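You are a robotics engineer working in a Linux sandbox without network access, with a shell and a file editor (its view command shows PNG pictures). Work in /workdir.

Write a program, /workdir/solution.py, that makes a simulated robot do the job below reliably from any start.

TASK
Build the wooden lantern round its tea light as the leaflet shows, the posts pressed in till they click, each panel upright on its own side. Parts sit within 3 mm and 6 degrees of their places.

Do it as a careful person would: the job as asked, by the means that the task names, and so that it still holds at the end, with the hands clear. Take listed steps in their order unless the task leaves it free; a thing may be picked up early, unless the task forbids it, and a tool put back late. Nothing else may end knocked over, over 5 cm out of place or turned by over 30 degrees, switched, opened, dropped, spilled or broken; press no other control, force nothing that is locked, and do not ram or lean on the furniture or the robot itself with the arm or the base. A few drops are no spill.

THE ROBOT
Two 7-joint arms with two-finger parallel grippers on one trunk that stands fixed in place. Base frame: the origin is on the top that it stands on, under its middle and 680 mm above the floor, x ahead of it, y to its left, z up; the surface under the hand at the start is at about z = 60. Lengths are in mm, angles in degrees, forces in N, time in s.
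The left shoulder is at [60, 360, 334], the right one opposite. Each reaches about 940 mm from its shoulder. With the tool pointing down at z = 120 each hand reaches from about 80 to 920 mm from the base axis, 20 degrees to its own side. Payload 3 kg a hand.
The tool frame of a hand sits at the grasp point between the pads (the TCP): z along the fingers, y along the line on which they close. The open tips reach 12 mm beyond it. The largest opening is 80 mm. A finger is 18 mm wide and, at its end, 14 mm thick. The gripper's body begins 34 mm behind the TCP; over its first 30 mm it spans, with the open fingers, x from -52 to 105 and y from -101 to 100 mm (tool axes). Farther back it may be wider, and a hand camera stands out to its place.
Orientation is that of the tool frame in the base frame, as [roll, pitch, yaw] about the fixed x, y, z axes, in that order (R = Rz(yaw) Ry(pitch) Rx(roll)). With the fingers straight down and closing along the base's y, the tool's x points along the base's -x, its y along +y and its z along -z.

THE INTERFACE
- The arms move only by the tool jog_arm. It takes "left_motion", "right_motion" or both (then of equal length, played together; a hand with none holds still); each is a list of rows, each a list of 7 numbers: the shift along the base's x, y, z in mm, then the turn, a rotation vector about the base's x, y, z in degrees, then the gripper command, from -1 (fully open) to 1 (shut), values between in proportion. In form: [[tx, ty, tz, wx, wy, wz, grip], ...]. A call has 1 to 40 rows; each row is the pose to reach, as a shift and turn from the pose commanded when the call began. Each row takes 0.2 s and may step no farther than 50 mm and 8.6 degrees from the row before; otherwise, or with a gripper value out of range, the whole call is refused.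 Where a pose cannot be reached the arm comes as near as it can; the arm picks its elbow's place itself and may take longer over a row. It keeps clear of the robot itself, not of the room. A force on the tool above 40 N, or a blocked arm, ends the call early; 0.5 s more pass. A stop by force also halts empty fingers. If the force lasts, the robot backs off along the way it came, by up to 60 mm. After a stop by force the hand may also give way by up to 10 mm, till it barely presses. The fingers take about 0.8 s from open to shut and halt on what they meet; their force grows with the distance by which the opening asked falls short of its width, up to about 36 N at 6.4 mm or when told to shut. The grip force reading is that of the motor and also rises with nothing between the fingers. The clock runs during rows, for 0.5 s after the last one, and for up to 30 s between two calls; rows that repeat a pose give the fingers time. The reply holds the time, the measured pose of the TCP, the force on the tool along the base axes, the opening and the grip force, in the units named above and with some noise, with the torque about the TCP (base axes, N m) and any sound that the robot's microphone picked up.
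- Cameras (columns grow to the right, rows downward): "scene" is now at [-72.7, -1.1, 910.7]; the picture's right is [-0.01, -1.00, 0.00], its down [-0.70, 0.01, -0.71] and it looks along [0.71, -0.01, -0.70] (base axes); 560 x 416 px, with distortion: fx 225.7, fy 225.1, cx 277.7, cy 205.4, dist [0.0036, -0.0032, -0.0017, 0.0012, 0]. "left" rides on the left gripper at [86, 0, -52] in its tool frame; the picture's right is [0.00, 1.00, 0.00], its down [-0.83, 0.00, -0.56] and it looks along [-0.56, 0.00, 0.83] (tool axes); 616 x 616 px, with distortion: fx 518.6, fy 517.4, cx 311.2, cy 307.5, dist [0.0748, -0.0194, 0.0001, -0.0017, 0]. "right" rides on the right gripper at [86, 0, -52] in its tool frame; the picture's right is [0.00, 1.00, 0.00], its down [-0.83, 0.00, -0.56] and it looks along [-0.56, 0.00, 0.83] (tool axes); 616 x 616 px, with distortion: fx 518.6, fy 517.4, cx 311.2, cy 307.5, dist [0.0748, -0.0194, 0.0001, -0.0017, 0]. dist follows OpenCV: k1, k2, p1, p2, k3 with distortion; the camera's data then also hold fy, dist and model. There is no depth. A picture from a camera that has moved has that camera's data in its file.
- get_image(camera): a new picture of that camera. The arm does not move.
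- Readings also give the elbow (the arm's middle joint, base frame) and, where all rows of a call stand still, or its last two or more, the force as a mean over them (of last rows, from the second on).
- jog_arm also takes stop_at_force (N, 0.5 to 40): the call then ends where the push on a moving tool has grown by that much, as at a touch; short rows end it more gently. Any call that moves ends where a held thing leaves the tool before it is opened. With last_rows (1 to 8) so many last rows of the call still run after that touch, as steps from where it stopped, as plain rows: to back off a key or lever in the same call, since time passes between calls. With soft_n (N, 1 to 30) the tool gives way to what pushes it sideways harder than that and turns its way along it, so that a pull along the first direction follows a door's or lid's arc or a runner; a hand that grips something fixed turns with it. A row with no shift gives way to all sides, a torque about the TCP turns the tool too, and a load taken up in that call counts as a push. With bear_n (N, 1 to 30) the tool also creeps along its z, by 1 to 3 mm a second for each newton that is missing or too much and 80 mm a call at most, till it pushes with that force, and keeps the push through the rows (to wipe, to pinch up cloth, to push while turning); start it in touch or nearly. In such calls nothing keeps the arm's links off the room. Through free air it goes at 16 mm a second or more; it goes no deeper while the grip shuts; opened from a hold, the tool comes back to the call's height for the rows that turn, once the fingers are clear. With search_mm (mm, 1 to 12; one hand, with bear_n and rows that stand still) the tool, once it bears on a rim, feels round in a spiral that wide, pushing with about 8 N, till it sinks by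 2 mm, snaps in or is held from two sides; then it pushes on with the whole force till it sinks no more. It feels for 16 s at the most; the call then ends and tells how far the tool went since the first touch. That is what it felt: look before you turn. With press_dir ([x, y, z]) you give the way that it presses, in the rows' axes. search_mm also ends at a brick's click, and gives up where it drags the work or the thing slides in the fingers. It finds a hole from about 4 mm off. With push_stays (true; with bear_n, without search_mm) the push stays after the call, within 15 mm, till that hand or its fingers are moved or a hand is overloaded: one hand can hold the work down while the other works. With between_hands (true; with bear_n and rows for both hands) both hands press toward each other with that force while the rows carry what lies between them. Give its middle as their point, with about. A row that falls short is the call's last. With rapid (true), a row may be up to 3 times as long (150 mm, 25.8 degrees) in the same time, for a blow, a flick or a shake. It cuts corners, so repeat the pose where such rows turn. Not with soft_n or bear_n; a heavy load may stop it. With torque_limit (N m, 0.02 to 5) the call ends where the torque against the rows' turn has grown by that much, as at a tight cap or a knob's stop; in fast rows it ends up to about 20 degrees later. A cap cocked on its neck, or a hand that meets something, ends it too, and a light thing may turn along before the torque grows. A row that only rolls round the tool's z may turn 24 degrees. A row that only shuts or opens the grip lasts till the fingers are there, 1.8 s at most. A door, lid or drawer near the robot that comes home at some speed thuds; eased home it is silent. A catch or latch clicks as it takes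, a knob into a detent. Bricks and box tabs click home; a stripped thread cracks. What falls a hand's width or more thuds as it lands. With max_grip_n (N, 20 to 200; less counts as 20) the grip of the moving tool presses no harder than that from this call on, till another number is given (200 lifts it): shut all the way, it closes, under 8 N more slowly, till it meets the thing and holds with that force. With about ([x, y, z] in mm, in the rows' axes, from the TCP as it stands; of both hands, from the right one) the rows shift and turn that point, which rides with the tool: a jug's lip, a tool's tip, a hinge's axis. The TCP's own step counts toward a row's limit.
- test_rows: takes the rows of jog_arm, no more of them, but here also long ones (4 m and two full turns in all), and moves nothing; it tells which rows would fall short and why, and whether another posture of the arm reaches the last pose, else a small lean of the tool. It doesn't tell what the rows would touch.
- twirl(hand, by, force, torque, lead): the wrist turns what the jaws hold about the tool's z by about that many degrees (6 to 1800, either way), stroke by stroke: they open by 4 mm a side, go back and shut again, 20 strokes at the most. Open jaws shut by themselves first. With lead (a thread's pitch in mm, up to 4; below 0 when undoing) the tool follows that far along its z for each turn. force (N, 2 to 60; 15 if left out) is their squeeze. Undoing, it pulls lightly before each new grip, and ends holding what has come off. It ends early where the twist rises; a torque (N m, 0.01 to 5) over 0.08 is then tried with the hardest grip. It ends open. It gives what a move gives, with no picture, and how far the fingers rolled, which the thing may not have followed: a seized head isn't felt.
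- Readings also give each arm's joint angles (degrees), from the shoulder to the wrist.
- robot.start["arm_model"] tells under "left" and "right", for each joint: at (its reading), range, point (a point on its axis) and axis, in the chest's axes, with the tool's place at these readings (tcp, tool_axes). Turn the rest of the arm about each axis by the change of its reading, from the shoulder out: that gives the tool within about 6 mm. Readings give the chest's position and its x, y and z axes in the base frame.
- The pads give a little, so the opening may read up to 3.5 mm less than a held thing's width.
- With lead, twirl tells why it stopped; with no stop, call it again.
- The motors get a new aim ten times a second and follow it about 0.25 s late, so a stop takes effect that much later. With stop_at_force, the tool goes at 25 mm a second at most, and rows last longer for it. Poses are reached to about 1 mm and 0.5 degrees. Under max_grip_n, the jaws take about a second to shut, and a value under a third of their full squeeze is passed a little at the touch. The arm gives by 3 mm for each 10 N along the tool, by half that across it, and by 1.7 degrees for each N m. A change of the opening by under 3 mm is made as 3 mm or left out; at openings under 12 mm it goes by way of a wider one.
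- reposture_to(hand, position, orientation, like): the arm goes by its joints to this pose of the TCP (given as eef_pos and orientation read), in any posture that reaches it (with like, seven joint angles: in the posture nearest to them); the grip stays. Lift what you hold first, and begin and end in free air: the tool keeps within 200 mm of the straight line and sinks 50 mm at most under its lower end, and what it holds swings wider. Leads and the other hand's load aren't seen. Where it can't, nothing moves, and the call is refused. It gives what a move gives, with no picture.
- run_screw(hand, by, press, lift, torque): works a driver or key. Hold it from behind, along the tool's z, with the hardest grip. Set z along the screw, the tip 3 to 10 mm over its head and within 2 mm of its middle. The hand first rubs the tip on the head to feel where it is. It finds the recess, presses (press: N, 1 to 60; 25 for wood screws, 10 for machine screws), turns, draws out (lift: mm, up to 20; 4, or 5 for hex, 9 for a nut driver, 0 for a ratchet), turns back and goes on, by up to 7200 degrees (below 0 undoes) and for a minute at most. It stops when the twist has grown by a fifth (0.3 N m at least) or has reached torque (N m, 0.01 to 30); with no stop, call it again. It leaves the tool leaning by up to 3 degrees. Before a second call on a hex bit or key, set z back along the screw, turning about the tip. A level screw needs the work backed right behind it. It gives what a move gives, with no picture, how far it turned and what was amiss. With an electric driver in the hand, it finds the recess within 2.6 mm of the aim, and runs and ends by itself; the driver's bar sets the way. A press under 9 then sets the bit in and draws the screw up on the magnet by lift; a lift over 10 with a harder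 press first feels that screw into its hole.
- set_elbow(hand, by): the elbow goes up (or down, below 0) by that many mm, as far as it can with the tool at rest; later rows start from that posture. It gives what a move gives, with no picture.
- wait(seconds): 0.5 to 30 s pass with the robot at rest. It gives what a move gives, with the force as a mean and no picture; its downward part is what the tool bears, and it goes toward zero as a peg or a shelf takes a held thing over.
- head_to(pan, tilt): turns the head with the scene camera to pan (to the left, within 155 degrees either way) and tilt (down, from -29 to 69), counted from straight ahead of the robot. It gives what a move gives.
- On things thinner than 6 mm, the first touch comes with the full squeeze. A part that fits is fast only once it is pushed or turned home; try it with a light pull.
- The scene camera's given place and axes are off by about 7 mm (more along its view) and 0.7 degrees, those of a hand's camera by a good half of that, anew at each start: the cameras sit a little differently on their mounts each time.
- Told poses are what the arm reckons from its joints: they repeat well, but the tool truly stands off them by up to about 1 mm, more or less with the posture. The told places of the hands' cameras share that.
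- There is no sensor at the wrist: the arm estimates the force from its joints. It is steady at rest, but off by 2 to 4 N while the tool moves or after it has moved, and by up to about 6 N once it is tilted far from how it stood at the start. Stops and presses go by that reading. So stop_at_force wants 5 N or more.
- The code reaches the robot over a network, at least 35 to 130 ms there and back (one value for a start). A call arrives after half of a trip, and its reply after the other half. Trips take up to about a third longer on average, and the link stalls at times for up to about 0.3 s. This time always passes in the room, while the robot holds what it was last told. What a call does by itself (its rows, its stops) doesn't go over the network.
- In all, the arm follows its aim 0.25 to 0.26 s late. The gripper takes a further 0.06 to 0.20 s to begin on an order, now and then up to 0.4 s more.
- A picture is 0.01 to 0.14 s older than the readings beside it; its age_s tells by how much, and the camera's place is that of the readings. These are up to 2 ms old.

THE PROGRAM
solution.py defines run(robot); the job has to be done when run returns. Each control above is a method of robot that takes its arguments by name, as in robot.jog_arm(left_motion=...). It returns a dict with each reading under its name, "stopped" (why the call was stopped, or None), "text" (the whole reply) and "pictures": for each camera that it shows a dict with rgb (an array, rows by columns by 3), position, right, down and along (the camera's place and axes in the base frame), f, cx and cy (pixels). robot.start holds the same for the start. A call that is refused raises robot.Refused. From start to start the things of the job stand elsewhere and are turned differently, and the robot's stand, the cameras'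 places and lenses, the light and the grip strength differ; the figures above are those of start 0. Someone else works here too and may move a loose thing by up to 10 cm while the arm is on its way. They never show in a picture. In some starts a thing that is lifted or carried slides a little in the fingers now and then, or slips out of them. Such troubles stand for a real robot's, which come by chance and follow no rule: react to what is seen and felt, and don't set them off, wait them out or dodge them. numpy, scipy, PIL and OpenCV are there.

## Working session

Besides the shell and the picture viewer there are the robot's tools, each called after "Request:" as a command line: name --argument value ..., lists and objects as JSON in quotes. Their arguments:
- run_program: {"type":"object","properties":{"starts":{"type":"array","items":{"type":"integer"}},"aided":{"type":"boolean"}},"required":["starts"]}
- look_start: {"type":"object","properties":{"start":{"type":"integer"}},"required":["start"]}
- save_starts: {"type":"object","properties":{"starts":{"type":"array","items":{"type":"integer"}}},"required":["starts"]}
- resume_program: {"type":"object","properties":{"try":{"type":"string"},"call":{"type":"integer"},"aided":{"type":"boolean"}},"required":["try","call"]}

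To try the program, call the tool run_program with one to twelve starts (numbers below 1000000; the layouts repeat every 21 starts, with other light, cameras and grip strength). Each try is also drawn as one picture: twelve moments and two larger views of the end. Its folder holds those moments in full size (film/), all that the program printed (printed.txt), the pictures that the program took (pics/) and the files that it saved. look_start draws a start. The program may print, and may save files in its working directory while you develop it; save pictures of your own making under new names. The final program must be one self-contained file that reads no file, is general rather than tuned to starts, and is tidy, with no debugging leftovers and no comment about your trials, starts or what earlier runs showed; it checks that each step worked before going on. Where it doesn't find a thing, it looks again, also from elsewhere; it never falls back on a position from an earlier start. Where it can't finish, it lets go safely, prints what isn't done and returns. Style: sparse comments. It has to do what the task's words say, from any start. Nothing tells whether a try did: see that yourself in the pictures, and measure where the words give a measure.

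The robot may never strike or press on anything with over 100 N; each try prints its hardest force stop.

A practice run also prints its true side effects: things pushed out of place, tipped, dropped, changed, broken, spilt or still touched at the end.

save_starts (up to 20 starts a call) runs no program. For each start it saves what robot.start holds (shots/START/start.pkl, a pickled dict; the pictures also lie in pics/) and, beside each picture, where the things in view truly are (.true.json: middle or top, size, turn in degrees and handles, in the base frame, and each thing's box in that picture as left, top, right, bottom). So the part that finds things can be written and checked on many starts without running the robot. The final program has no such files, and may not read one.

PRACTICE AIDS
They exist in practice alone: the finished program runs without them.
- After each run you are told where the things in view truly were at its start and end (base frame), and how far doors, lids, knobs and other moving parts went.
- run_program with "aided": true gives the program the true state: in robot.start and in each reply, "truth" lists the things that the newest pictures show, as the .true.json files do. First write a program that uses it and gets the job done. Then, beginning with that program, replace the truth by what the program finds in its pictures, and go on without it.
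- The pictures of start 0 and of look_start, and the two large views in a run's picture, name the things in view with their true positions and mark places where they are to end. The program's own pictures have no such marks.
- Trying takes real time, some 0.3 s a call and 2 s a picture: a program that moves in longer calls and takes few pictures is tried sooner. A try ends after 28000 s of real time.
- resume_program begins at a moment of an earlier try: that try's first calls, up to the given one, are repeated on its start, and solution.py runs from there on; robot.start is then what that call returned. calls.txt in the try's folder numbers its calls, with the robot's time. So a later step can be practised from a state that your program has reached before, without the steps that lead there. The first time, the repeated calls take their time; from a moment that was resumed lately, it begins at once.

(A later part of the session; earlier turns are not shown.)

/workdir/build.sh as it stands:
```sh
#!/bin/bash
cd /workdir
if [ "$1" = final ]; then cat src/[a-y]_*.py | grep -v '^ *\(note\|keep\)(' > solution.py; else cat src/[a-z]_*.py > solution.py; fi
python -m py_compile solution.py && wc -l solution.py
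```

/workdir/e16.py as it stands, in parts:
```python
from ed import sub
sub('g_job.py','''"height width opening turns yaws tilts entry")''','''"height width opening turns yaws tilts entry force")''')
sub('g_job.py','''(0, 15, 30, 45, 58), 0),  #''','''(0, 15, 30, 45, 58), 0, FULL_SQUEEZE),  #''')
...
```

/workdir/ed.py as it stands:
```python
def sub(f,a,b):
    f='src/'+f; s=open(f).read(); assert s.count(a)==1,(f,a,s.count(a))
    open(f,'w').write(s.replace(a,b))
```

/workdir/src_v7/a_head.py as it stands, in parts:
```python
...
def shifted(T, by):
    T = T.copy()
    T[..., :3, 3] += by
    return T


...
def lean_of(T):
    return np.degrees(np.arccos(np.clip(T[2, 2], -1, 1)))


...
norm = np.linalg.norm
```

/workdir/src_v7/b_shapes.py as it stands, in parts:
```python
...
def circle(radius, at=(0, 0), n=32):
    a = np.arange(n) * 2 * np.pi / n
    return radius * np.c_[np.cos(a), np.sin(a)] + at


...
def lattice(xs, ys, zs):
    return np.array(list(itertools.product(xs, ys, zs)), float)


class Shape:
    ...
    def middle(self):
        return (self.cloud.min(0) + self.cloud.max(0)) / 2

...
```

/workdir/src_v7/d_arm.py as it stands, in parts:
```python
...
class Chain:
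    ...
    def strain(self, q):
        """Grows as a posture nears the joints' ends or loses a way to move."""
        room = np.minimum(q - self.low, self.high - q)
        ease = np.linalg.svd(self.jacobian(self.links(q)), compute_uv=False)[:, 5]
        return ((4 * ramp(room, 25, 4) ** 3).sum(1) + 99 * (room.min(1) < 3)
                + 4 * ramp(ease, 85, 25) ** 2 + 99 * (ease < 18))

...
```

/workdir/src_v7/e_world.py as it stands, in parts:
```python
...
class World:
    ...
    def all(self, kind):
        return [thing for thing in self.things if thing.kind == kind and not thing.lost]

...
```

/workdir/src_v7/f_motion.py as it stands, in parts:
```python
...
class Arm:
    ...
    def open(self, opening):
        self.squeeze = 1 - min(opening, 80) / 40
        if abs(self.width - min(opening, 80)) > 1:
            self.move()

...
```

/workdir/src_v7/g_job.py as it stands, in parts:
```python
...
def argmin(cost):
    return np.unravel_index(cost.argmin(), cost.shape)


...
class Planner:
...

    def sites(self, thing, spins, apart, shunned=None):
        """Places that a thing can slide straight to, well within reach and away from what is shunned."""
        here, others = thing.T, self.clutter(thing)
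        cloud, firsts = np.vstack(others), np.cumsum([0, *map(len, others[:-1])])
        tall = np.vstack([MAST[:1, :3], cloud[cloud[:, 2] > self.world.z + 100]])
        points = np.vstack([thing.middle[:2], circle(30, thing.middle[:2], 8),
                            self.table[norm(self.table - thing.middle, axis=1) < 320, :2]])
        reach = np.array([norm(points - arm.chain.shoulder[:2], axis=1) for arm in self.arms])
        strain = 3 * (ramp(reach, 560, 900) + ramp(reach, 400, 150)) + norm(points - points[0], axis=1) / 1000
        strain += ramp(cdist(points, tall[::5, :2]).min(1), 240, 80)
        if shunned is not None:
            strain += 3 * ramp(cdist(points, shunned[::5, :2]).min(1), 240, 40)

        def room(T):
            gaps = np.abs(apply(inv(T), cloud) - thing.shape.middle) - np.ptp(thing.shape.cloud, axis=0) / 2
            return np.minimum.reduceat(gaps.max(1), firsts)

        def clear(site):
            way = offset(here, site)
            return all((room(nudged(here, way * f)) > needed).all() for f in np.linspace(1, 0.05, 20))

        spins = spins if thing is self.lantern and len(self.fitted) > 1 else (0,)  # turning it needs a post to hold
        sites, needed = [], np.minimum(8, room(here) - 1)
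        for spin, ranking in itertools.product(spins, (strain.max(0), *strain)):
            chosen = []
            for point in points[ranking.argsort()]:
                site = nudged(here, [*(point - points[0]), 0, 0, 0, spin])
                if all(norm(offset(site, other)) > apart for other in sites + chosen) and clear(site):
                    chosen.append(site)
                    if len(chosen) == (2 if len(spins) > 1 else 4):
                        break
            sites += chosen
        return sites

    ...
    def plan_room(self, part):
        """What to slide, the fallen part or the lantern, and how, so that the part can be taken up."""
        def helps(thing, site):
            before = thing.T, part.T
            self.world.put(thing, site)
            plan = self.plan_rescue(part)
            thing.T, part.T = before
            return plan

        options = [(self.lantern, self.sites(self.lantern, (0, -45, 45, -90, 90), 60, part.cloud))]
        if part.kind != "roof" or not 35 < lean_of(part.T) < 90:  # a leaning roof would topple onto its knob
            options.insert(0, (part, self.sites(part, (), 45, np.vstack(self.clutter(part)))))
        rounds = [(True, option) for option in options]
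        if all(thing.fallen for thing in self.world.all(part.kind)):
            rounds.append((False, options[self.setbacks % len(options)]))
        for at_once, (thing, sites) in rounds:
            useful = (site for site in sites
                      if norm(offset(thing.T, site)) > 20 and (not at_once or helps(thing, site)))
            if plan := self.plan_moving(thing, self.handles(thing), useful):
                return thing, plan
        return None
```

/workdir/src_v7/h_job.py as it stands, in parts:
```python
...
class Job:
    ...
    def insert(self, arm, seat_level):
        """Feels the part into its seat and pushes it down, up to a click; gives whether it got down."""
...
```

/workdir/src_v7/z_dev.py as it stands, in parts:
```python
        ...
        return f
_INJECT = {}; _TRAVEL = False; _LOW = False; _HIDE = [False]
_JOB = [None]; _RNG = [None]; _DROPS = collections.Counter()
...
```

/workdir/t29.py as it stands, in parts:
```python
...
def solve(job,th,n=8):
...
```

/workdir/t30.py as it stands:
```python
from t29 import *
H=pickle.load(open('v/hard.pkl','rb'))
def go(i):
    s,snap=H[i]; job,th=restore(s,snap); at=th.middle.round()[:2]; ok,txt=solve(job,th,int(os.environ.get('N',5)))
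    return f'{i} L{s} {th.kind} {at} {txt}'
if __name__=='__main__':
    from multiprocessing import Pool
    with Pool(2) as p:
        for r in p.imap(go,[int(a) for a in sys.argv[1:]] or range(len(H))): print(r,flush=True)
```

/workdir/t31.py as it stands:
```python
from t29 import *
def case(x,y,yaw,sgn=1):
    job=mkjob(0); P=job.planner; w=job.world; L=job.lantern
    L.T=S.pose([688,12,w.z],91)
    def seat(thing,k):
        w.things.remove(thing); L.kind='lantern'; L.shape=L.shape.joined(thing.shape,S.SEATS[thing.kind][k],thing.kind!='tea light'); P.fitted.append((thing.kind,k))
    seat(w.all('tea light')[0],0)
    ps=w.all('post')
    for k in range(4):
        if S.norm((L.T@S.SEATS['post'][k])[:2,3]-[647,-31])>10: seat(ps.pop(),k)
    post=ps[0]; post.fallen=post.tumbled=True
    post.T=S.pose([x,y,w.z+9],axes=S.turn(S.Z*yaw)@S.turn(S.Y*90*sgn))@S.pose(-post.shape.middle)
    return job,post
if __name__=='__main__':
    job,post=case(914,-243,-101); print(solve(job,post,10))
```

View /workdir/v/a.png

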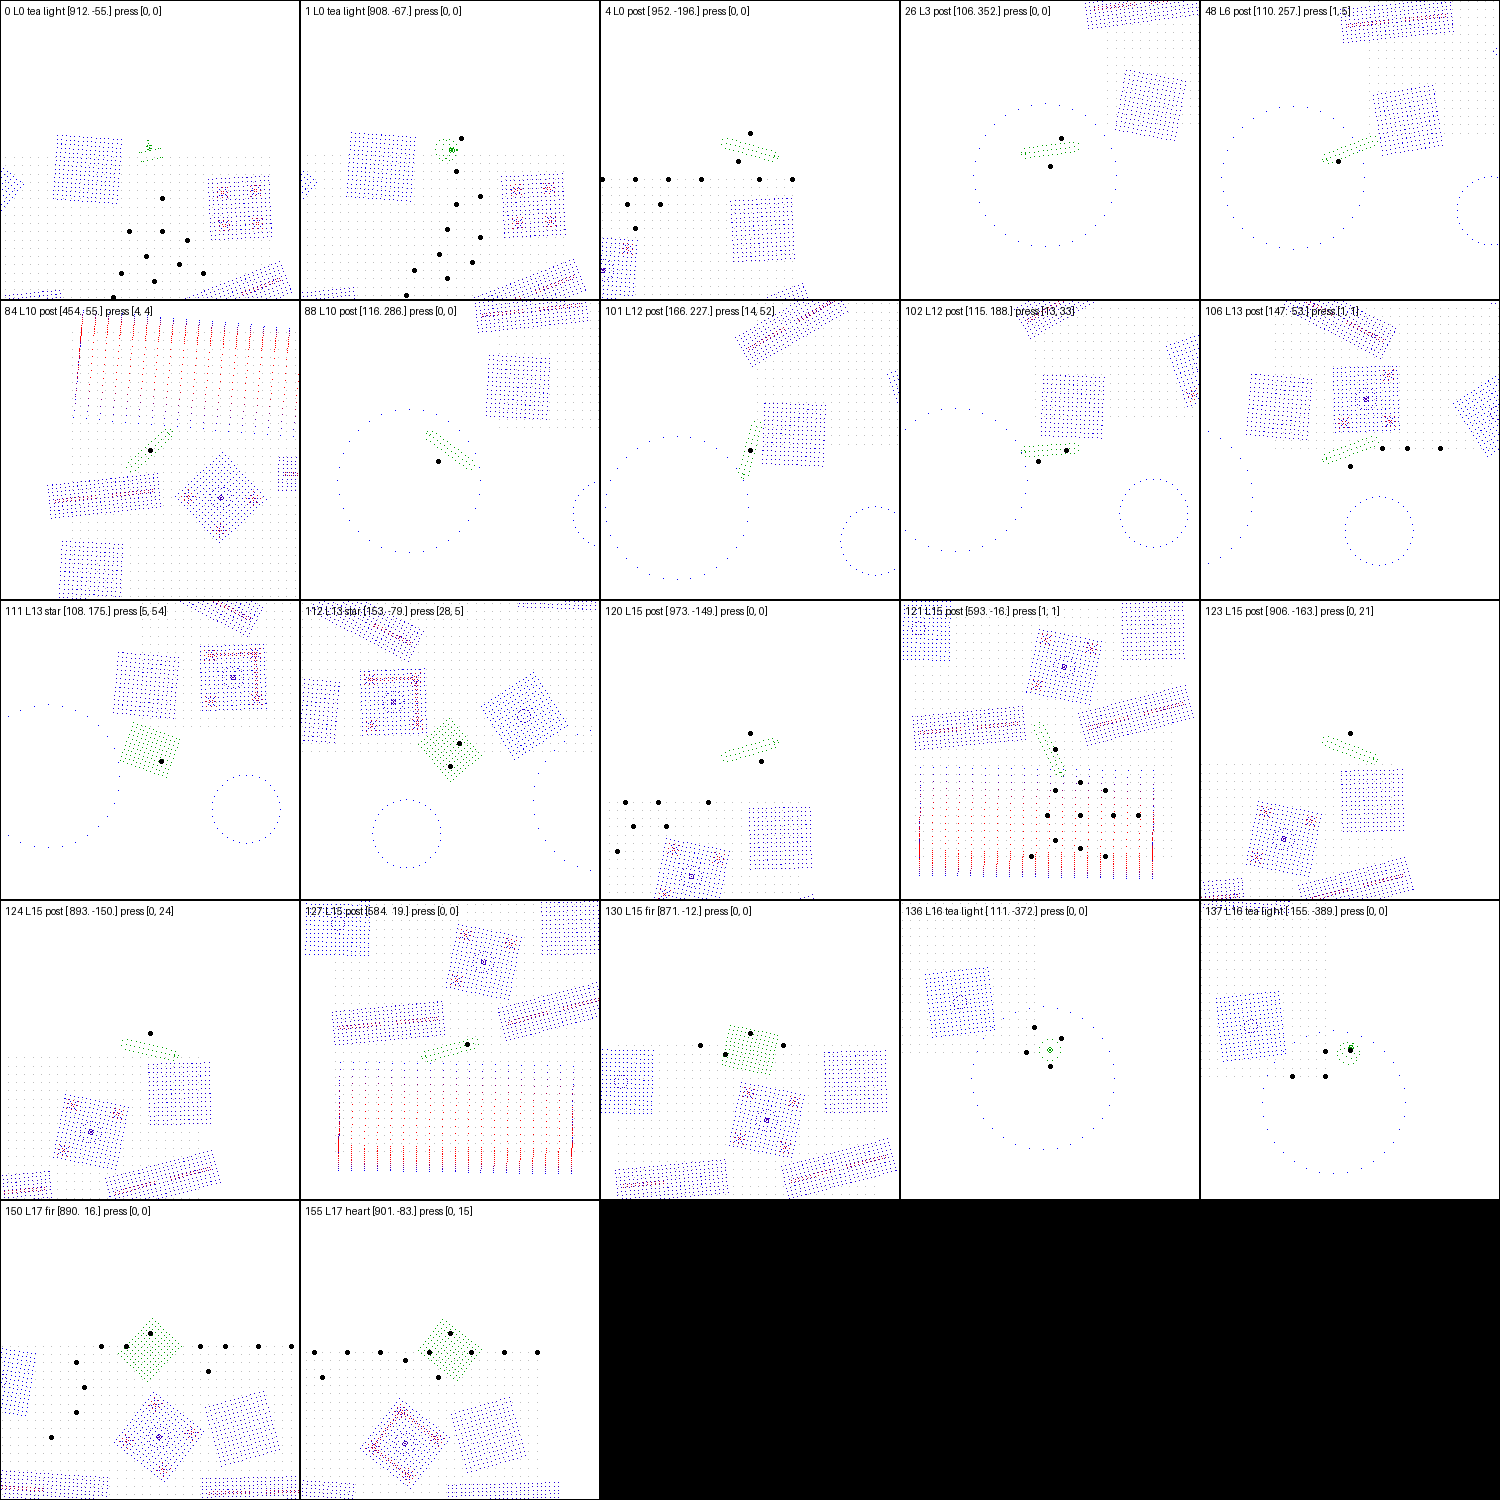

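```bash
cd /workdir && cat > e18.py <<'E'
from ed import sub
sub('g_job.py','''    def sites(self, thing, spins, apart, shunned=None):
        """Places that a thing can slide straight to, well within reach and away from what is shunned."""
''','''    def points_round(self, thing):
        """A grid on the table that starts at a thing's middle."""
        at, steps = thing.middle[:2], lattice(*[range(-315, 316, 15)] * 2, [0])[:, :2]
        points = at + steps[norm(steps, axis=1).argsort()[:1400]]
        bounds = np.vstack([self.table[:, :2], at - 31, at + 31])
        return points[((points > bounds.min(0)) & (points < bounds.max(0))).all(1)]

    def sites(self, thing, spins, apart, shunned=None, winding=False):
        """Places that a thing can slide straight to, well within reach and away from what is shunned.

        With `winding`, they need only lie on the way to such places."""
''')
sub('g_job.py','''        points = np.vstack([thing.middle[:2], circle(30, thing.middle[:2], 8),
                            self.table[norm(self.table - thing.middle, axis=1) < 320, :2]])
''','''        points = self.points_round(thing)
''')
sub('g_job.py','''        sites, needed = [], np.minimum(8, room(here) - 1)
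        for spin, ranking in itertools.product(spins, (strain.max(0), *strain)):
            chosen = []
            for point in points[ranking.argsort()]:
''','''        sites, needed, rankings = [], np.minimum(8, room(here) - 1), np.vstack([strain.max(0), strain])
        if winding:
            free = np.array([(room(shifted(here, [*step, 0])) > needed).all() for step in points - points[0]])
            hops = cdist(points, points)
            hops *= (hops < 35) & free & free[:, None]
            rankings = dijkstra(hops, indices=(rankings + np.isinf(dijkstra(hops, indices=0)) * 99).argmin(1))
            rankings[rankings > rankings[:, :1] - 20] = np.inf
        for spin, ranking in itertools.product(spins, rankings):
            chosen = []
            for point in points[ranking.argsort()[:np.isfinite(ranking).sum()]]:
''')
sub('g_job.py','''        options = [(self.lantern, self.sites(self.lantern, (0, -45, 45, -90, 90), 60, part.cloud))]
        if part.kind != "roof" or not 35 < lean_of(part.T) < 90:  # a leaning roof would topple onto its knob
            options.insert(0, (part, self.sites(part, (), 45, np.vstack(self.clutter(part)))))
        rounds = [(True, option) for option in options]
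        if all(thing.fallen for thing in self.world.all(part.kind)):
            rounds.append((False, options[self.setbacks % len(options)]))
        for at_once, (thing, sites) in rounds:
''','''        sure = [(self.lantern, self.sites(self.lantern, (0, -45, 45, -90, 90), 60, part.cloud))]
        hopeful, clutter = sure[:], np.vstack(self.clutter(part))
        if part.kind != "roof" or not 35 < lean_of(part.T) < 90:  # a leaning roof would topple onto its knob
            sure.insert(0, (part, self.sites(part, (), 45, clutter)))
            hopeful = [(part, self.sites(part, (), 30, clutter, winding=True)), sure[self.setbacks % 2]]
        rounds = [(True, option) for option in sure]
        if all(thing.fallen for thing in self.world.all(part.kind)):
            rounds += [(False, option) for option in hopeful]
        for at_once, (thing, sites) in rounds:
''')
E
python e18.py && cat lib.py | head -12 && ./build.sh && export OMP_NUM_THREADS=1 OPENBLAS_NUM_THREADS=1 && cat > t33.py <<'E'
from t31 import *
def go(a):
    job,post=case(*a); return a,solve(job,post,6)
from multiprocessing import Pool
with Pool(2) as p:
    for r in p.imap(go,[(914,-243,-101,1),(891,-242,-95,1),(914,-243,-101,-1),(900,-270,-80,1),(925,-230,-120,1),(885,-215,-88,-1)]): print(r,flush=True)
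E
timeout 560 python t33.py
```

```text
import types,pickle,glob,time,sys,json,os,numpy as np,cv2
from mont import mont
np.set_printoptions(precision=2,suppress=True,linewidth=190)
S=types.ModuleType('S'); S.note=lambda *a:None; S.keep=lambda *a:None; exec(compile(''.join(open(f).read() for f in sorted(glob.glob('/workdir/src/[a-y]_*.py'))),'all','exec'),S.__dict__)
KIND={'lantern base':'base','battery tea light':'tea light','lantern roof':'roof','corner post':'post','panel holder':'panel holder','post holder':'post holder','leaflet':'leaflet',**{n+' panel':n for n in S.PANELS}}
def truth_things(tr):
    return [S.Thing(KIND[t['name']],S.pose([*t['centre'][:2],t['foot_top_z'][0]],t['yaw'])) for t in tr if t['name'] in KIND and abs(t['centre'][1])<560]
def survey(s):
    LOG,r,st=pickle.load(open(f'/workdir/runs/007_start{s}/survey.pkl','rb')); M={h:np.zeros(6) for h in S.HANDS}
    return [S.View(p,T,w,M[h]) for h,p,T,w,tr in LOG],M,truth_things(r['truth'] or LOG[0][4]),st
def draw(view,things,others=None,sc=1.5):
    im=cv2.resize(view.image.astype(np.uint8),None,fx=sc,fy=sc,interpolation=cv2.INTER_CUBIC)
2301 solution.py
((914, -243, -101, 1), (True, 'D(-30 -30 0),34 14s'))
((891, -242, -95, 1), (True, 'D(0 180 0),D(-90 -30 0),22 43s'))
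((914, -243, -101, -1), (True, 'D(-30 -30 0),22 13s'))
((900, -270, -80, 1), (True, 'D(-45 225 0),D(30 60 0),L(-60 -15 0),D(-60 30 0),20 96s'))
((925, -230, -120, 1), (True, 'D(-30 165 0),D(-45 0 0),34 44s'))
((885, -215, -88, -1), (True, 'L(-60 -15 0),D(-15 150 0),D(-45 105 0),33 77s'))
```

```bash
cd /workdir && cat > e19.py <<'E'
from ed import sub
sub('g_job.py','''        sure = [(self.lantern, self.sites(self.lantern, (0, -45, 45, -90, 90), 60, part.cloud))]
        hopeful, clutter = sure[:], np.vstack(self.clutter(part))
        if part.kind != "roof" or not 35 < lean_of(part.T) < 90:  # a leaning roof would topple onto its knob
            sure.insert(0, (part, self.sites(part, (), 45, clutter)))
            hopeful = [(part, self.sites(part, (), 30, clutter, winding=True)), sure[self.setbacks % 2]]
        rounds = [(True, option) for option in sure]
        if all(thing.fallen for thing in self.world.all(part.kind)):
            rounds += [(False, option) for option in hopeful]
        for at_once, (thing, sites) in rounds:
''','''        options = [(self.lantern, self.sites(self.lantern, (0, -45, 45, -90, 90), 60, part.cloud))]
        first_steps, clutter = collections.deque(options), np.vstack(self.clutter(part))
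        if part.kind != "roof" or not 35 < lean_of(part.T) < 90:  # a leaning roof would topple onto its knob
            options.insert(0, (part, self.sites(part, (), 45, clutter)))
            first_steps.append((part, self.sites(part, (), 30, clutter, winding=True) + options[0][1]))
        rounds = [(True, option) for option in options]
        if all(thing.fallen for thing in self.world.all(part.kind)):
            first_steps.rotate(self.setbacks)
            rounds += [(False, option) for option in first_steps]
        for at_once, (thing, sites) in rounds:
''')
E
python e19.py && ./build.sh && export OMP_NUM_THREADS=1 OPENBLAS_NUM_THREADS=1 && (nohup sh -c 'python t33.py > v/t33.txt 2>&1; python t30.py > v/t30_new.txt 2>&1; python off.py $(seq 0 20) > v/dry_new.txt 2>&1' >/dev/null 2>&1 &) ; sleep 500; cat v/t33.txt
```

```text
2302 solution.py
((914, -243, -101, 1), (True, 'D(-30 -30 0),34 14s'))
((891, -242, -95, 1), (True, 'D(0 180 0),D(-90 -30 0),22 42s'))
((914, -243, -101, -1), (True, 'D(-30 -30 0),22 13s'))
((900, -270, -80, 1), (True, 'D(-45 225 0),L(-60 -15 0),D(-15 60 0),23 63s'))
((925, -230, -120, 1), (True, 'D(-30 165 0),D(-45 0 0),34 43s'))
((885, -215, -88, -1), (True, 'D(30 15 0),L(-60 -15 0),D(-105 255 0),27 63s'))
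```

```bash
cd /workdir && while pgrep -f "t30.py|off.py" >/dev/null; do sleep 20; done; wc -l v/t30_new.txt v/dry_new.txt
```

```text
Still running in the background as job /tmp/bash_jobs.1000/52e18de5987f (pid 6097).
```

```bash
cd /workdir && kill -- -$(cat /tmp/bash_jobs.1000/52e18de5987f/pid); sleep 560; wc -l v/t30_new.txt
```

```text
84 v/t30_new.txt
```

```bash
cd /workdir && until [ -f v/dry_new.txt ] && [ $(wc -l < v/dry_new.txt) -ge 21 ]; do sleep 20; done; echo finished
```

```text
Still running in the background as job /tmp/bash_jobs.1000/e82c32929a07 (pid 6193).
```

```bash
cd /workdir; wc -l v/t30_new.txt; ls v/dry_new.txt; ps aux | grep -c "[t]30.py"; sleep 500; wc -l v/t30_new.txt
```

```text
123 v/t30_new.txt
4
144 v/t30_new.txtls: cannot access 'v/dry_new.txt': No such file or directory
```

```bash
cd /workdir && sleep 570; wc -l v/t30_new.txt v/dry_new.txt
```

```text
  177 v/t30_new.txt
   21 v/dry_new.txt
  198 total
```

```bash
cd /workdir && sleep 400; wc -l v/t30_new.txt v/dry_new.txt; python - <<'E'
o={l.split()[0]:l.strip() for l in open('/workdir/v/t30_old.txt')}; n={l.split()[0]:l.strip() for l in open('/workdir/v/t30_new.txt')}
print('fails',sum('FAIL' in o[k] for k in n),sum('FAIL' in n[k] for k in n),'slides',sum(o[k].count('),') for k in n if 'FAIL' not in o[k]+n[k]),sum(n[k].count('),') for k in n if 'FAIL' not in o[k]+n[k]))
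for k in n:
    if ('FAIL' in o[k])!=('FAIL' in n[k]) or k in('123','124','112','155','102'): print(o[k],'\n   ->',n[k].split('] ')[1])
E
```

```text
  177 v/t30_new.txt
   21 v/dry_new.txt
  198 total
fails 22 16 slides 194 189
48 L6 post [110. 257.] L(16 51 0),-,L(-60 30 0),-,L(60 -15 0),FAIL 59s 
   -> D(105 30 0),20 14s
102 L12 post [115. 188.] L(44 56 0),D(0 -30 0),L(30 60 0),D(0 -30 0),L(0 -45 0),FAIL 61s 
   -> D(0 -165 0),D(135 0 0),20 25s
106 L13 post [147.  53.] L(0 -30 0),-,L(-0 60 0),-,L(0 -60 0),FAIL 73s 
   -> L(0 -30 0),D(-15 30 0),D(15 45 0),24 54s
111 L13 star [108. 175.] L(-0 -90 0),D(-21 -21 0),L(0 60 0),D(-21 -21 0),L(-15 -60 0),FAIL 99s 
   -> D(0 -45 0),L(0 -30 0),D(-15 -30 0),L(-15 -60 0),D(90 -45 0),26 101s
112 L13 star [153. -79.] -,D(-30 0 0),L(-60 30 0),D(162 13 0),L(45 0 0),FAIL 103s 
   -> D(15 -30 0),47 17s
123 L15 post [ 906. -163.] L(0 90 0),D(30 0 0),L(0 -30 0),D(-21 -21 0),L(15 60 0),FAIL 105s 
   -> D(0 45 0),L(0 90 0),D(30 -75 0),L(0 -45 0),D(-15 105 0),FAIL 115s
124 L15 post [ 893. -150.] L(0 90 0),D(30 0 0),L(0 -75 0),D(-21 -21 0),L(0 75 0),FAIL 107s 
   -> D(30 45 0),L(0 90 0),D(-30 45 0),D(-60 -15 0),32 87s
132 L15 house [865.  64.] L(15 45 -45),-,L(-45 -30 0),D(-76 29 0),30 75s 
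   -> D(30 0 0),L(0 75 0),L(0 -75 0),L(0 75 0),L(0 -75 0),FAIL 127s
155 L17 heart [901. -83.] L(-60 0 0),D(30 0 0),L(45 60 0),D(30 0 0),L(-45 -60 0),FAIL 181s 
   -> D(-30 -150 0),25 19s
```

```bash
cd /workdir && cut -c1-210 v/dry_new.txt; awk 'length>120' solution.py | grep -v "note(\|_LOG\|_TRUTH" | head -0; sed -i "s/^_INJECT = {}; /_INJECT = {'post':0.15,'panel':0.2,'tea light':0.2,'roof':0.0}; /" src/z_dev.py && ./build.sh
```

```text
0: te:l6.0/28r11 SLIDEl5(727,74) po:r5.2/30r12 po:r2.8/10r11 po:r2.4/10r12 po:r1.8/10r11 fi:l1.4/0r11 ho:l0.2/0r11 st:r1.5/0r11 he:r1.1/0r11 ro:l1.8/12r12 cpu 13
1: te:l2.1/10r21 SLIDEl1(386,-84) po:r1.4/0r11 po:r1.1/0r11 po:r0.8/0r11 po:r0.8/0r11 fi:l0.7/0r21 ho:l0.6/0r11 st:r0.7/0r11 he:r0.4/0r11 ro:l0.6/0r11 cpu 24
2: te:l1.3/0r11 SLIDEl2(626,29) po:r0.5/0r11 po:r0.3/0r11 po:r0.7/0r11 po:r0.6/0r11 fi:l0.1/0r11 ho:l0.1/0r11 st:r0.1/0r11 he:r0.2/0r11 ro:l1.6/0r11 cpu 14
3: te:l1.7/10r11 po:r3.4/10r12 po:r3.0/20r21 po:r1.7/10r11 po:r2.7/10r12 fi:l2.6/9r21 ho:l0.8/0r21 st:r3.3/9r11 he:r0.8/0r11 ro:l1.9/12r22 cpu 8
4: te:l1.4/0r21 po:r2.6/10r11 po:r1.8/10r11 po:r0.8/0r11 po:r0.7/0r11 fi:l0.9/0r11 ho:l0.5/0r11 st:r0.8/0r11 he:r1.1/0r11 ro:l1.9/12r22 cpu 8
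5: te:l1.1/0r21 po:l1.1/0r11 po:l1.0/0r11 po:l1.7/10r11 po:r0.8/0r11 fi:l0.5/0r21 ho:l2.1/0r11 st:l1.2/0r11 he:l0.4/0r11 ro:l3.1/12r12 cpu 9
6: te:l1.0/0r11 po:r3.0/20r11 po:r2.8/20r11 po:r2.0/10r11 po:r4.6/30r21 fi:l0.3/0r21 ho:l2.2/9r11 st:r1.9/9r11 he:r0.9/0r11 ro:l0.8/0r22 cpu 8
7: te:l2.4/10r11 po:l3.1/10r11 po:r2.7/10r11 po:r1.2/0r11 po:r1.1/0r11 fi:l0.8/0r11 ho:l1.1/0r12 st:r1.2/0r11 he:l0.6/0r11 ro:l0.8/0r12 cpu 8
8: te:l4.9/20r22 po:l3.4/20r11 po:l1.8/10r11 po:r1.2/0r11 po:r1.0/0r11 fi:l1.7/9r21 ho:l1.1/0r11 st:r2.5/0r21 he:r0.9/0r11 ro:l2.0/12r12 cpu 8
9: te:l1.5/0r21 po:l2.9/20r11 po:r1.9/10r11 po:r1.4/0r11 po:r0.9/0r11 fi:l1.4/0r21 ho:l1.5/0r11 st:r1.0/0r11 he:r1.2/0r11 ro:l1.9/12r22 cpu 8
10: te:r3.7/20r12 SLIDEl1(380,-82) po:r1.4/0r11 po:r1.2/0r11 po:r0.6/0r11 po:r1.5/10r12 fi:l0.7/0r21 ho:l1.4/0r11 st:r0.5/0r11 he:l0.9/0r11 ro:l3.2/12r12 cpu 22
11: te:l1.7/0r21 po:r1.9/10r11 po:r1.6/10r11 po:r0.6/0r11 po:r0.7/0r11 fi:l0.6/0r11 ho:l0.5/0r11 st:r1.2/0r21 he:r0.6/0r11 ro:l1.6/0r22 cpu 8
12: te:l2.0/0r21 po:l3.4/20r11 po:r2.9/10r11 po:r2.0/10r11 po:r2.7/10r11 fi:l0.3/0r11 ho:l0.6/0r11 st:r2.1/9r11 he:l0.7/0r11 ro:l1.9/12r12 cpu 7
13: te:l2.9/10r11 SLIDEr2(245,-3) po:r2.1/10r11 po:r1.3/0r11 po:r1.1/0r11 po:r1.7/10r11 fi:l1.1/0r21 ho:r2.2/0r11 st:r1.3/0r11 he:r0.9/0r11 ro:l1.6/0r11 cpu 19
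14: te:l3.8/20r11 po:r2.0/10r11 po:r1.1/0r11 po:r2.7/20r11 po:r2.7/20r11 fi:l0.6/0r21 ho:l1.1/0r11 st:r0.6/0r11 he:r0.7/0r11 ro:l1.9/12r22 cpu 7
15: te:r6.9/28r11 SLIDEr12(739,-31) po:r3.2/20r11 po:r1.4/0r11 po:r1.8/10r12 po:r2.0/10r11 fi:r2.7/9r12 ho:l1.5/0r11 st:r0.3/0r11 he:r0.3/0r11 ro:l1.9/12r12 cpu 12
16: te:l6.6/36r22 SLIDEr4(313,-80) po:r2.2/10r11 po:r1.9/10r11 po:r0.7/0r11 po:r1.7/10r11 fi:l0.5/0r21 ho:l0.2/0r11 st:r0.8/0r11 he:l0.7/0r11 ro:l2.0/12r12 cpu 21
17: SLIDEl2(736,10) te:l1.5/0r11 po:l3.3/20r11 po:r2.1/10r11 po:r1.1/0r12 po:r0.6/0r12 fi:l1.4/0r11 ho:l0.3/0r11 st:r2.2/9r11 he:r0.3/0r11 ro:l1.7/12r12 cpu 19
18: te:l2.4/10r11 SLIDEl1(229,-39) po:r3.5/20r11 po:r1.9/10r11 po:r1.6/10r11 po:r2.2/10r11 fi:l0.5/0r21 ho:l1.7/9r11 st:l2.1/9r12 he:r1.7/9r11 ro:l2.0/12r22 cpu 18
19: te:l1.2/0r21 SLIDEl1(376,-37) po:r1.2/0r11 po:r0.9/0r11 po:r1.7/10r11 po:l4.7/30r11 fi:l0.4/0r11 ho:r2.0/0r11 st:r0.6/0r11 he:r0.7/0r11 ro:l0.6/0r22 cpu 20
20: SLIDEr10(657,36) te:l1.8/10r11 po:r1.2/0r11 po:r0.6/0r11 po:r0.3/0r11 po:r0.5/0r11 fi:l0.2/0r11 ho:l0.1/0r11 st:r0.8/0r11 he:r0.2/0r11 ro:l1.7/0r11 cpu 15
2302 solution.py
```

Request:
run_program --starts '[21,57,62,80,34,54]' --aided true

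```text
start 21: the program ran to its end; ended at 1140 s after 756 calls; force stops 0; side effects: none; picture: runs/031_start21/film.png
truly, at the start (base frame, mm): lantern base middle [876.0, 58.0, 66.0], turned 86.0 degrees; battery tea light middle [664.0, -14.0, 78.0], turned 26.0 degrees; fir panel middle [622.0, 153.0, 109.0], turned 96.0 degrees; house panel middle [612.0, 257.0, 109.0], turned 96.0 degrees; star panel middle [663.0, -257.0, 109.0], turned 111.0 degrees; heart panel middle [625.0, -160.0, 109.0], turned 111.0 degrees; lantern roof middle [841.0, 255.0, 77.0], turned -40.0 degrees; corner post middle [838.0, -247.0, 118.0], turned 93.0 degrees; corner post middle [778.0, -250.0, 118.0], turned 93.0 degrees; corner post middle [835.0, -187.0, 118.0], turned 93.0 degrees; corner post middle [775.0, -190.0, 118.0], turned 93.0 degrees; panel holder middle [644.0, -209.0, 71.0], turned 111.0 degrees; panel holder middle [617.0, 205.0, 71.0], turned 96.0 degrees; leaflet middle [456.0, -40.0, 193.0], turned 93.0 degrees; post holder middle [806.0, -218.0, 71.0], turned 93.0 degrees; letter t type middle [695.0, -410.0, 72.0], turned 83.0 degrees
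truly, at the end (base frame, mm): lantern base middle [730.0, 88.0, 66.0], turned 87.0 degrees; house panel middle [733.0, 130.0, 117.0], turned -4.0 degrees; heart panel middle [689.0, 91.0, 117.0], turned 87.0 degrees; lantern roof middle [730.0, 88.0, 179.0], turned -94.0 degrees; corner post middle [691.0, 133.0, 117.0], turned 87.0 degrees; corner post middle [686.0, 49.0, 117.0], turned 87.0 degrees; corner post middle [770.0, 44.0, 117.0], turned 87.0 degrees; corner post middle [775.0, 128.0, 117.0], turned 87.0 degrees; leaflet middle [506.0, -650.0, 193.0], turned 90.0 degrees
Setback: the tea light slipped out of the fingers.
Setback: the post slipped out of the fingers.
Setback: the post is not where it was.
Setback: the fir slipped out of the fingers.
Setback: the house slipped out of the fingers.
Setback: the star has slid in the fingers.
Setback: the heart has slid in the fingers.
The lantern is built.

start 57: the program ran to its end; ended at 3284 s after 1626 calls; force stops 2, the hardest at 40 N; side effects: none; picture: runs/031_start57/film.png
truly, at the start (base frame, mm): lantern base middle [859.0, -31.0, 66.0], turned 79.0 degrees; battery tea light middle [725.0, -9.0, 78.0], turned -178.0 degrees; fir panel middle [638.0, 79.0, 109.0], turned 95.0 degrees; house panel middle [628.0, 182.0, 109.0], turned 95.0 degrees; star panel middle [669.0, -223.0, 109.0], turned 105.0 degrees; heart panel middle [642.0, -122.0, 109.0], turned 105.0 degrees; lantern roof middle [814.0, 223.0, 77.0], turned 179.0 degrees; corner post middle [844.0, -232.0, 118.0], turned 91.0 degrees; corner post middle [784.0, -234.0, 118.0], turned 91.0 degrees; corner post middle [842.0, -172.0, 118.0], turned 91.0 degrees; corner post middle [782.0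, -174.0, 118.0], turned 91.0 degrees; leaflet middle [506.0, -650.0, 193.0], turned 90.0 degrees; leaflet middle [461.0, 8.0, 193.0], turned 89.0 degrees; panel holder middle [633.0, 131.0, 71.0], turned 95.0 degrees; foiled travel journal middle [485.0, -940.0, 67.0], turned 94.0 degrees; letter a type middle [683.0, -590.0, 72.0], turned 99.0 degrees
truly, at the end (base frame, mm): lantern base middle [594.0, 191.0, 66.0], turned 30.0 degrees; battery tea light middle [594.0, 192.0, 85.0], turned 38.0 degrees; fir panel middle [614.0, 155.0, 117.0], turned 30.0 degrees; house panel middle [626.0, 25.0, 62.0], turned 1.0 degrees; star panel middle [669.0, -223.0, 109.0], turned 105.0 degrees; heart panel middle [642.0, -122.0, 109.0], turned 105.0 degrees; lantern roof middle [814.0, 223.0, 77.0], turned 179.0 degrees; corner post middle [578.0, 134.0, 117.0], turned 29.0 degrees; corner post middle [651.0, 176.0, 117.0], turned -60.0 degrees; corner post middle [610.0, 249.0, 117.0], turned 119.0 degrees; corner post middle [537.0, 207.0, 117.0], turned -61.0 degrees; leaflet middle [506.0, -650.0, 193.0], turned 90.0 degrees
Setback: the post slipped out of the fingers.
Setback: the post slipped out of the fingers.
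Setback: the fir has slid in the fingers.
Setback: the house slipped out of the fingers.
Not done: house, star, heart, roof.

start 62: the program ran to its end; ended at 1273 s after 827 calls; force stops 0; side effects: none; picture: runs/031_start62/film.png
truly, at the start (base frame, mm): lantern base middle [851.0, -40.0, 66.0], turned 44.0 degrees; battery tea light middle [815.0, 112.0, 78.0], turned -16.0 degrees; fir panel middle [635.0, 216.0, 109.0], turned 101.0 degrees; house panel middle [615.0, 318.0, 109.0], turned 101.0 degrees; star panel middle [602.0, -190.0, 109.0], turned 89.0 degrees; heart panel middle [604.0, -86.0, 109.0], turned 89.0 degrees; lantern roof middle [831.0, 254.0, 77.0], turned 157.0 degrees; corner post middle [782.0, -239.0, 118.0], turned 86.0 degrees; corner post middle [722.0, -235.0, 118.0], turned 86.0 degrees; corner post middle [787.0, -179.0, 118.0], turned 86.0 degrees; corner post middle [727.0, -175.0, 118.0], turned 86.0 degrees; post holder middle [755.0, -207.0, 71.0], turned 86.0 degrees; panel holder middle [603.0, -138.0, 71.0], turned 89.0 degrees; letter t type middle [695.0, -410.0, 72.0], turned 83.0 degrees; letter e type middle [795.0, -400.0, 72.0], turned 99.0 degrees; brass heart middle [683.0, -470.0, 72.0], turned 94.0 degrees
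truly, at the end (base frame, mm): lantern base middle [657.0, 36.0, 66.0], turned 45.0 degrees; fir panel middle [686.0, 66.0, 117.0], turned 134.0 degrees; house panel middle [627.0, 66.0, 117.0], turned 44.0 degrees; star panel middle [696.0, 11.0, 197.0], turned 47.0 degrees; heart panel middle [604.0, -86.0, 109.0], turned 89.0 degrees; lantern roof middle [831.0, 254.0, 77.0], turned 157.0 degrees; corner post middle [657.0, 95.0, 117.0], turned 135.0 degrees; corner post middle [597.0, 36.0, 117.0], turned 45.0 degrees; corner post middle [656.0, -24.0, 117.0], turned 135.0 degrees; corner post middle [716.0, 35.0, 117.0], turned 135.0 degrees; leaflet middle [506.0, -650.0, 193.0], turned 90.0 degrees
Setback: the tea light is not where it was.
Setback: the tea light slipped out of the fingers.
Setback: the post slipped out of the fingers.
Setback: the post slipped out of the fingers.
Setback: the fir has slid in the fingers.
Setback: the house slipped out of the fingers.
Setback: the star slipped out of the fingers.
Setback: the star was not found.
Setback: the star was not found.
Setback: the star was not found.
Not done: star, heart, roof.

start 80: the program ran to its end; ended at 2095 s after 1144 calls; force stops 1, the hardest at 40 N; side effects: none; picture: runs/031_start80/film.png
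truly, at the start (base frame, mm): lantern base middle [856.0, 55.0, 66.0], turned 142.0 degrees; battery tea light middle [644.0, 31.0, 78.0], turned 56.0 degrees; fir panel middle [631.0, 144.0, 109.0], turned 86.0 degrees; house panel middle [638.0, 248.0, 109.0], turned 86.0 degrees; star panel middle [632.0, -233.0, 109.0], turned 91.0 degrees; heart panel middle [630.0, -129.0, 109.0], turned 91.0 degrees; lantern roof middle [835.0, 289.0, 77.0], turned -99.0 degrees; corner post middle [787.0, -173.0, 118.0], turned 106.0 degrees; corner post middle [730.0, -191.0, 118.0], turned 106.0 degrees; corner post middle [770.0, -116.0, 118.0], turned 106.0 degrees; corner post middle [713.0, -133.0, 118.0], turned 106.0 degrees; panel holder middle [634.0, 196.0, 71.0], turned 86.0 degrees; leaflet middle [469.0, 12.0, 193.0], turned 93.0 degrees; panel holder middle [631.0, -181.0, 71.0], turned 91.0 degrees; letter t type middle [695.0, -410.0, 72.0], turned 83.0 degrees; post holder middle [750.0, -153.0, 71.0], turned 106.0 degrees
truly, at the end (base frame, mm): lantern base middle [760.0, 15.0, 66.0], turned 145.0 degrees; house panel middle [725.0, 38.0, 117.0], turned 55.0 degrees; heart panel middle [736.0, -20.0, 117.0], turned 145.0 degrees; lantern roof middle [760.0, 15.0, 179.0], turned -125.0 degrees; corner post middle [770.0, -44.0, 117.0], turned 55.0 degrees; corner post middle [749.0, 73.0, 117.0], turned -125.0 degrees; corner post middle [701.0, 4.0, 117.0], turned -125.0 degrees; corner post middle [818.0, 25.0, 117.0], turned 145.0 degrees; leaflet middle [506.0, -650.0, 193.0], turned 90.0 degrees
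Setback: the tea light is not where it was.
Setback: the tea light slipped out of the fingers.
Setback: the tea light slipped out of the fingers.
Setback: the post slipped out of the fingers.
Setback: the post slipped out of the fingers.
Setback: the fir slipped out of the fingers.
Setback: the house has slid in the fingers.
Setback: the star slipped out of the fingers.
Setback: the heart slipped out of the fingers.
The lantern is built.

start 34: the program ran to its end; ended at 1191 s after 822 calls; force stops 0; side effects: none; picture: runs/031_start34/film.png
truly, at the start (base frame, mm): lantern base middle [171.0, -4.0, 6.0], turned -178.0 degrees; battery tea light middle [293.0, -83.0, 18.0], turned 10.0 degrees; fir panel middle [441.0, -253.0, 49.0], turned -92.0 degrees; house panel middle [438.0, -357.0, 49.0], turned -92.0 degrees; star panel middle [411.0, 118.0, 49.0], turned -117.0 degrees; heart panel middle [363.0, 26.0, 49.0], turned -117.0 degrees; lantern roof middle [215.0, -214.0, 17.0], turned 123.0 degrees; corner post middle [198.0, 214.0, 58.0], turned -95.0 degrees; corner post middle [258.0, 209.0, 58.0], turned -95.0 degrees; corner post middle [193.0, 154.0, 58.0], turned -95.0 degrees; corner post middle [253.0, 149.0, 58.0], turned -95.0 degrees; panel holder middle [439.0, -305.0, 11.0], turned -92.0 degrees; leaflet middle [590.0, -9.0, 133.0], turned -91.0 degrees; panel holder middle [387.0, 72.0, 11.0], turned -117.0 degrees; letter t type middle [355.0, 360.0, 12.0], turned -97.0 degrees; brass heart middle [367.0, 420.0, 12.0], turned -86.0 degrees
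truly, at the end (base frame, mm): lantern base middle [244.0, -6.0, 6.0], turned 179.0 degrees; fir panel middle [202.0, -5.0, 57.0], turned 89.0 degrees; lantern roof middle [244.0, -6.0, 119.0], turned 179.0 degrees; corner post middle [287.0, 35.0, 57.0], turned -91.0 degrees; corner post middle [285.0, -49.0, 57.0], turned -91.0 degrees; corner post middle [203.0, 37.0, 57.0], turned 179.0 degrees; corner post middle [201.0, -47.0, 57.0], turned -1.0 degrees; leaflet middle [544.0, 600.0, 133.0], turned -90.0 degrees
Setback: the tea light does not show in its seat.
Setback: the post has slid in the fingers.
Setback: the fir slipped out of the fingers.
Setback: the left hand did not get through: None.
Setback: the star slipped out of the fingers.
Setback: the heart slipped out of the fingers.
The lantern is built.

start 54: the program ran to its end; ended at 946 s after 634 calls; force stops 0; side effects: none; picture: runs/031_start54/film.png
truly, at the start (base frame, mm): lantern base middle [269.0, -97.0, 6.0], turned 19.0 degrees; battery tea light middle [436.0, -100.0, 18.0], turned -171.0 degrees; fir panel middle [419.0, -192.0, 49.0], turned -81.0 degrees; house panel middle [435.0, -294.0, 49.0], turned -81.0 degrees; star panel middle [368.0, 197.0, 49.0], turned -60.0 degrees; heart panel middle [420.0, 107.0, 49.0], turned -60.0 degrees; lantern roof middle [265.0, -317.0, 17.0], turned -121.0 degrees; corner post middle [166.0, 178.0, 58.0], turned -92.0 degrees; corner post middle [226.0, 176.0, 58.0], turned -92.0 degrees; corner post middle [163.0, 118.0, 58.0], turned -92.0 degrees; corner post middle [223.0, 116.0, 58.0], turned -92.0 degrees; panel holder middle [427.0, -243.0, 11.0], turned -81.0 degrees; leaflet middle [614.0,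 -60.0, 133.0], turned -90.0 degrees; panel holder middle [394.0, 152.0, 11.0], turned -60.0 degrees; letter t type middle [355.0, 360.0, 12.0], turned -97.0 degrees; brass heart middle [367.0, 420.0, 12.0], turned -86.0 degrees
truly, at the end (base frame, mm): lantern base middle [269.0, -98.0, 6.0], turned 19.0 degrees; fir panel middle [229.0, -112.0, 57.0], turned -71.0 degrees; house panel middle [282.0, -138.0, 57.0], turned -161.0 degrees; lantern roof middle [269.0, -99.0, 119.0], turned 109.0 degrees; corner post middle [294.0, -45.0, 57.0], turned -71.0 degrees; corner post middle [215.0, -72.0, 57.0], turned -70.0 degrees; corner post middle [322.0, -124.0, 57.0], turned -70.0 degrees; corner post middle [243.0, -152.0, 57.0], turned 20.0 degrees; leaflet middle [544.0, 600.0, 133.0], turned -90.0 degrees
Setback: the tea light slipped out of the fingers.
Setback: the post did not go into its seat.
Setback: the fir slipped out of the fingers.
Setback: the house slipped out of the fingers.
Setback: the star slipped out of the fingers.
The lantern is built.
```

```bash
cd /workdir && python st.py 031 && grep -n "^=== slide\|TRUE panel holder\|TRUE house\|INJECTED" runs/031_start57/log.txt | cut -c1-170 | tail -50
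```

```text
start21 teL6 INJ [#62 SLIP rz214] teL6r SLIDE poR6 INJ [#184 SLIP jz282] poR6r INJ poR7 [#278 post is not where it was ] poL5r poR3 s poR3 fiL2 INJ [#468 SLIP jz246] hoL0 INJ [#518 SLIP jz247] stR2 INJ [#576 star has slid in fingers ] stR2 heL1 INJ [#658 heart has slid in fingers ] heL1 roL2 cpu 172 | The lantern is built.
start34 teL3 INJ [#87 tea light does not show in its seat ] teL3r SLIDE poR2 INJ s poR1 INJ [#272 post has slid in fingers ] poR1 s poR1 poR2 s fiL1 INJ [#440 SLIP jz205] fiL1r hoL3 INJ [#545 left hand did not get through: None ] hoR3 stR1 INJ [#622 SLIP jz135] stL3r heR1 INJ [#711 SLIP jz177] heL1r roL1 cpu 178 | The lantern is built.
start54 teL2 INJ [#60 SLIP jz114] teL1r poL4 INJ s INJ [#172 post did not go into its seat ] poL3 poR3 s poR2 poR3 s fiL0 INJ [#374 SLIP jz115] fiL0r hoL1 INJ [#472 SLIP jz187] stR2 INJ [#525 SLIP jz187] heL1 roL2 cpu 140 | The lantern is built.
start57 teR7 REF#63 SLIDE poR4 INJ [#141 SLIP jz239] poR4 INJ [#181 SLIP rz285] poR4 REF#243 poR2 SLIDE SLIDE SLIDE SLIDE SLIDE poR22r HAND s SLIDE poR16r HAND fiL5 INJ [#868 fir has slid in fingers ] fiL5 hoL1 INJ [#943 SLIP rz286] SLIDE SLIDE SLIDE SLIDE SLIDE SLIDE SLIDE SLIDE SLIDE SLIDE SLIDE SLIDE SLIDE cpu 1217 | Not done: house, star, heart
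start62 SLIDE teL2 [#84 tea light is not where it was ] teL0 INJ [#123 SLIP jz165] teL2r poR1 INJ [#208 SLIP rz285] poL2r INJ [#252 SLIP jz188] poL2r poR1 s poR1 poR1 s fiL0 INJ [#493 fir has slid in fingers ] fiL0 hoL0 INJ [#583 SLIP jz241] stR1 INJ [#629 SLIP jz270] [#691 star was not found ] cpu 225 | Not done: star, heart, roof.
start80 SLIDE teL2 [#76 tea light is not where it was ] teR4 INJ [#115 SLIP jz165] teL5r [#158 SLIP rz219] teL31r HAND REF#220 poL3 INJ s poR3 [#314 SLIP rz283] SLIDE SLIDE SLIDE SLIDE SLIDE SLIDE poL37r INJ [#607 SLIP jz100] SLIDE poL37r HAND HAND s poR4 poR2 fiL2 INJ [#890 SLIP jz245] hoL1 INJ [#936 house has slid in fingers ] hoL0 stR4 INJ [#1017 SLIP jz246] heR1 INJ [#1078 SLIP jz246] roL2 cpu 485 | The lantern is built.
802:=== slide post right 3.93 [-60. -15.   0.   0.   0.   0.] [ 0.13  0.22 -0.97] [812.   -55.    77.15]
851:      TRUE panel holder 633 131 71 95 0
865:      TRUE panel holder 633 131 71 95 0
914:      TRUE panel holder 633 131 71 95 0
983:=== slide post right 1.84 [-75.  60.   0.   0.   0.   0.] [ 0.13  0.22 -0.97] [ 827.   -120.     77.72]
1177:INJECTED fir [800.09  79.48 209.  ]
1247:      TRUE house panel 627 182 109 95 0
1248:      TRUE panel holder 631 130 71 95 0
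1320:      TRUE house panel 626 182 109 95 0
1322:      TRUE house panel 626 182 159 95 0
1324:      TRUE house panel 626 182 246 95 0
1325:INJECTED house [658.82 170.38 249.69]
1328:      TRUE house panel 707 191 69 23 82
1354:=== slide lantern left 6.52 [-30. -90.   0.   0.   0.   0.] [-0.16  0.   -0.99] [800.88  76.58  71.38]
1372:      TRUE house panel 706 192 69 23 81
1381:      TRUE house panel 704 189 62 20 90
1421:=== slide lantern right 2.65 [ 30. -60.   0.   0.   0.   0.] [ 0.16  0.   -0.99] [770.85 -13.61  71.7 ]
1481:=== slide house left 0.16 [ -30. -120.    0.    0.    0.    0.] [ 0.  0. -1.] [722.   226.    62.52]
1499:      TRUE house panel 705 189 62 20 90
1501:      TRUE house panel 678 75 62 15 90
1502:      TRUE panel holder 601 116 71 97 0
1504:      TRUE house panel 677 75 62 15 90
1505:      TRUE panel holder 600 115 71 96 0
1529:=== slide lantern right 2.41 [-30.  30.   0.  -0.  -0. -45.] [ 0.16  0.   -0.99] [801.01 -74.46  71.95]
1596:=== slide house left 0.41 [-45.   0.   0.   0.   0.   0.] [ 0.  0. -1.] [698.   111.    62.83]
1613:      TRUE house panel 677 74 62 15 90
1615:      TRUE house panel 639 74 62 16 90
1616:      TRUE panel holder 563 114 71 91 0
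1619:      TRUE house panel 638 74 62 16 90
1620:      TRUE panel holder 561 114 71 91 0
1645:=== slide lantern right 0.95 [ 15. -45.   0.   0.   0.   0.] [ 0.16  0.   -0.99] [750.55 -69.53  72.17]
1711:=== slide house left 0.52 [-45. -60.   0.   0.   0.   0.] [ 0.  0. -1.] [659.   109.    63.22]
1732:      TRUE house panel 600 24 62 6 90
1733:      TRUE panel holder 527 96 71 92 0
1736:      TRUE house panel 598 24 62 5 90
1765:=== slide lantern right 2.73 [45. 90.  0.  0.  0.  0.] [ 0.16  0.   -0.99] [ 764.87 -114.54   71.95]
1831:=== slide house right 0.97 [-45. -30.   0.   0.   0.   0.] [ 0.  0. -1.] [625.    55.    63.23]
1850:      TRUE house panel 560 -1 62 2 90
1851:      TRUE panel holder 492 80 71 91 0
1854:      TRUE house panel 559 -2 62 1 90
1855:      TRUE panel holder 491 80 71 91 0
1880:=== slide lantern right 6.61 [ 45. -15.   0.   0.   0.   0.] [ 0.31 -0.   -0.95] [809.45 -25.69  71.93]
1943:=== slide house left 0.18 [30.  0.  0.  0.  0.  0.] [ 0.  0. -1.] [588.    28.    62.31]
1959:      TRUE house panel 584 -3 62 1 90
1961:      TRUE house panel 584 -1 62 1 90
2007:=== slide lantern right 10.42 [-240.  195.    0.    0.    0.    0.] [ 0.31 -0.   -0.95] [854.68 -39.25  71.71]
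2068:=== slide house left 0.07 [45. 30.  0.  0.  0.  0.] [ 0.  0. -1.] [614.    -1.    63.16]
2085:      TRUE house panel 585 -2 62 1 90
2087:      TRUE house panel 626 23 62 1 90
2089:      TRUE house panel 626 25 62 1 90
```

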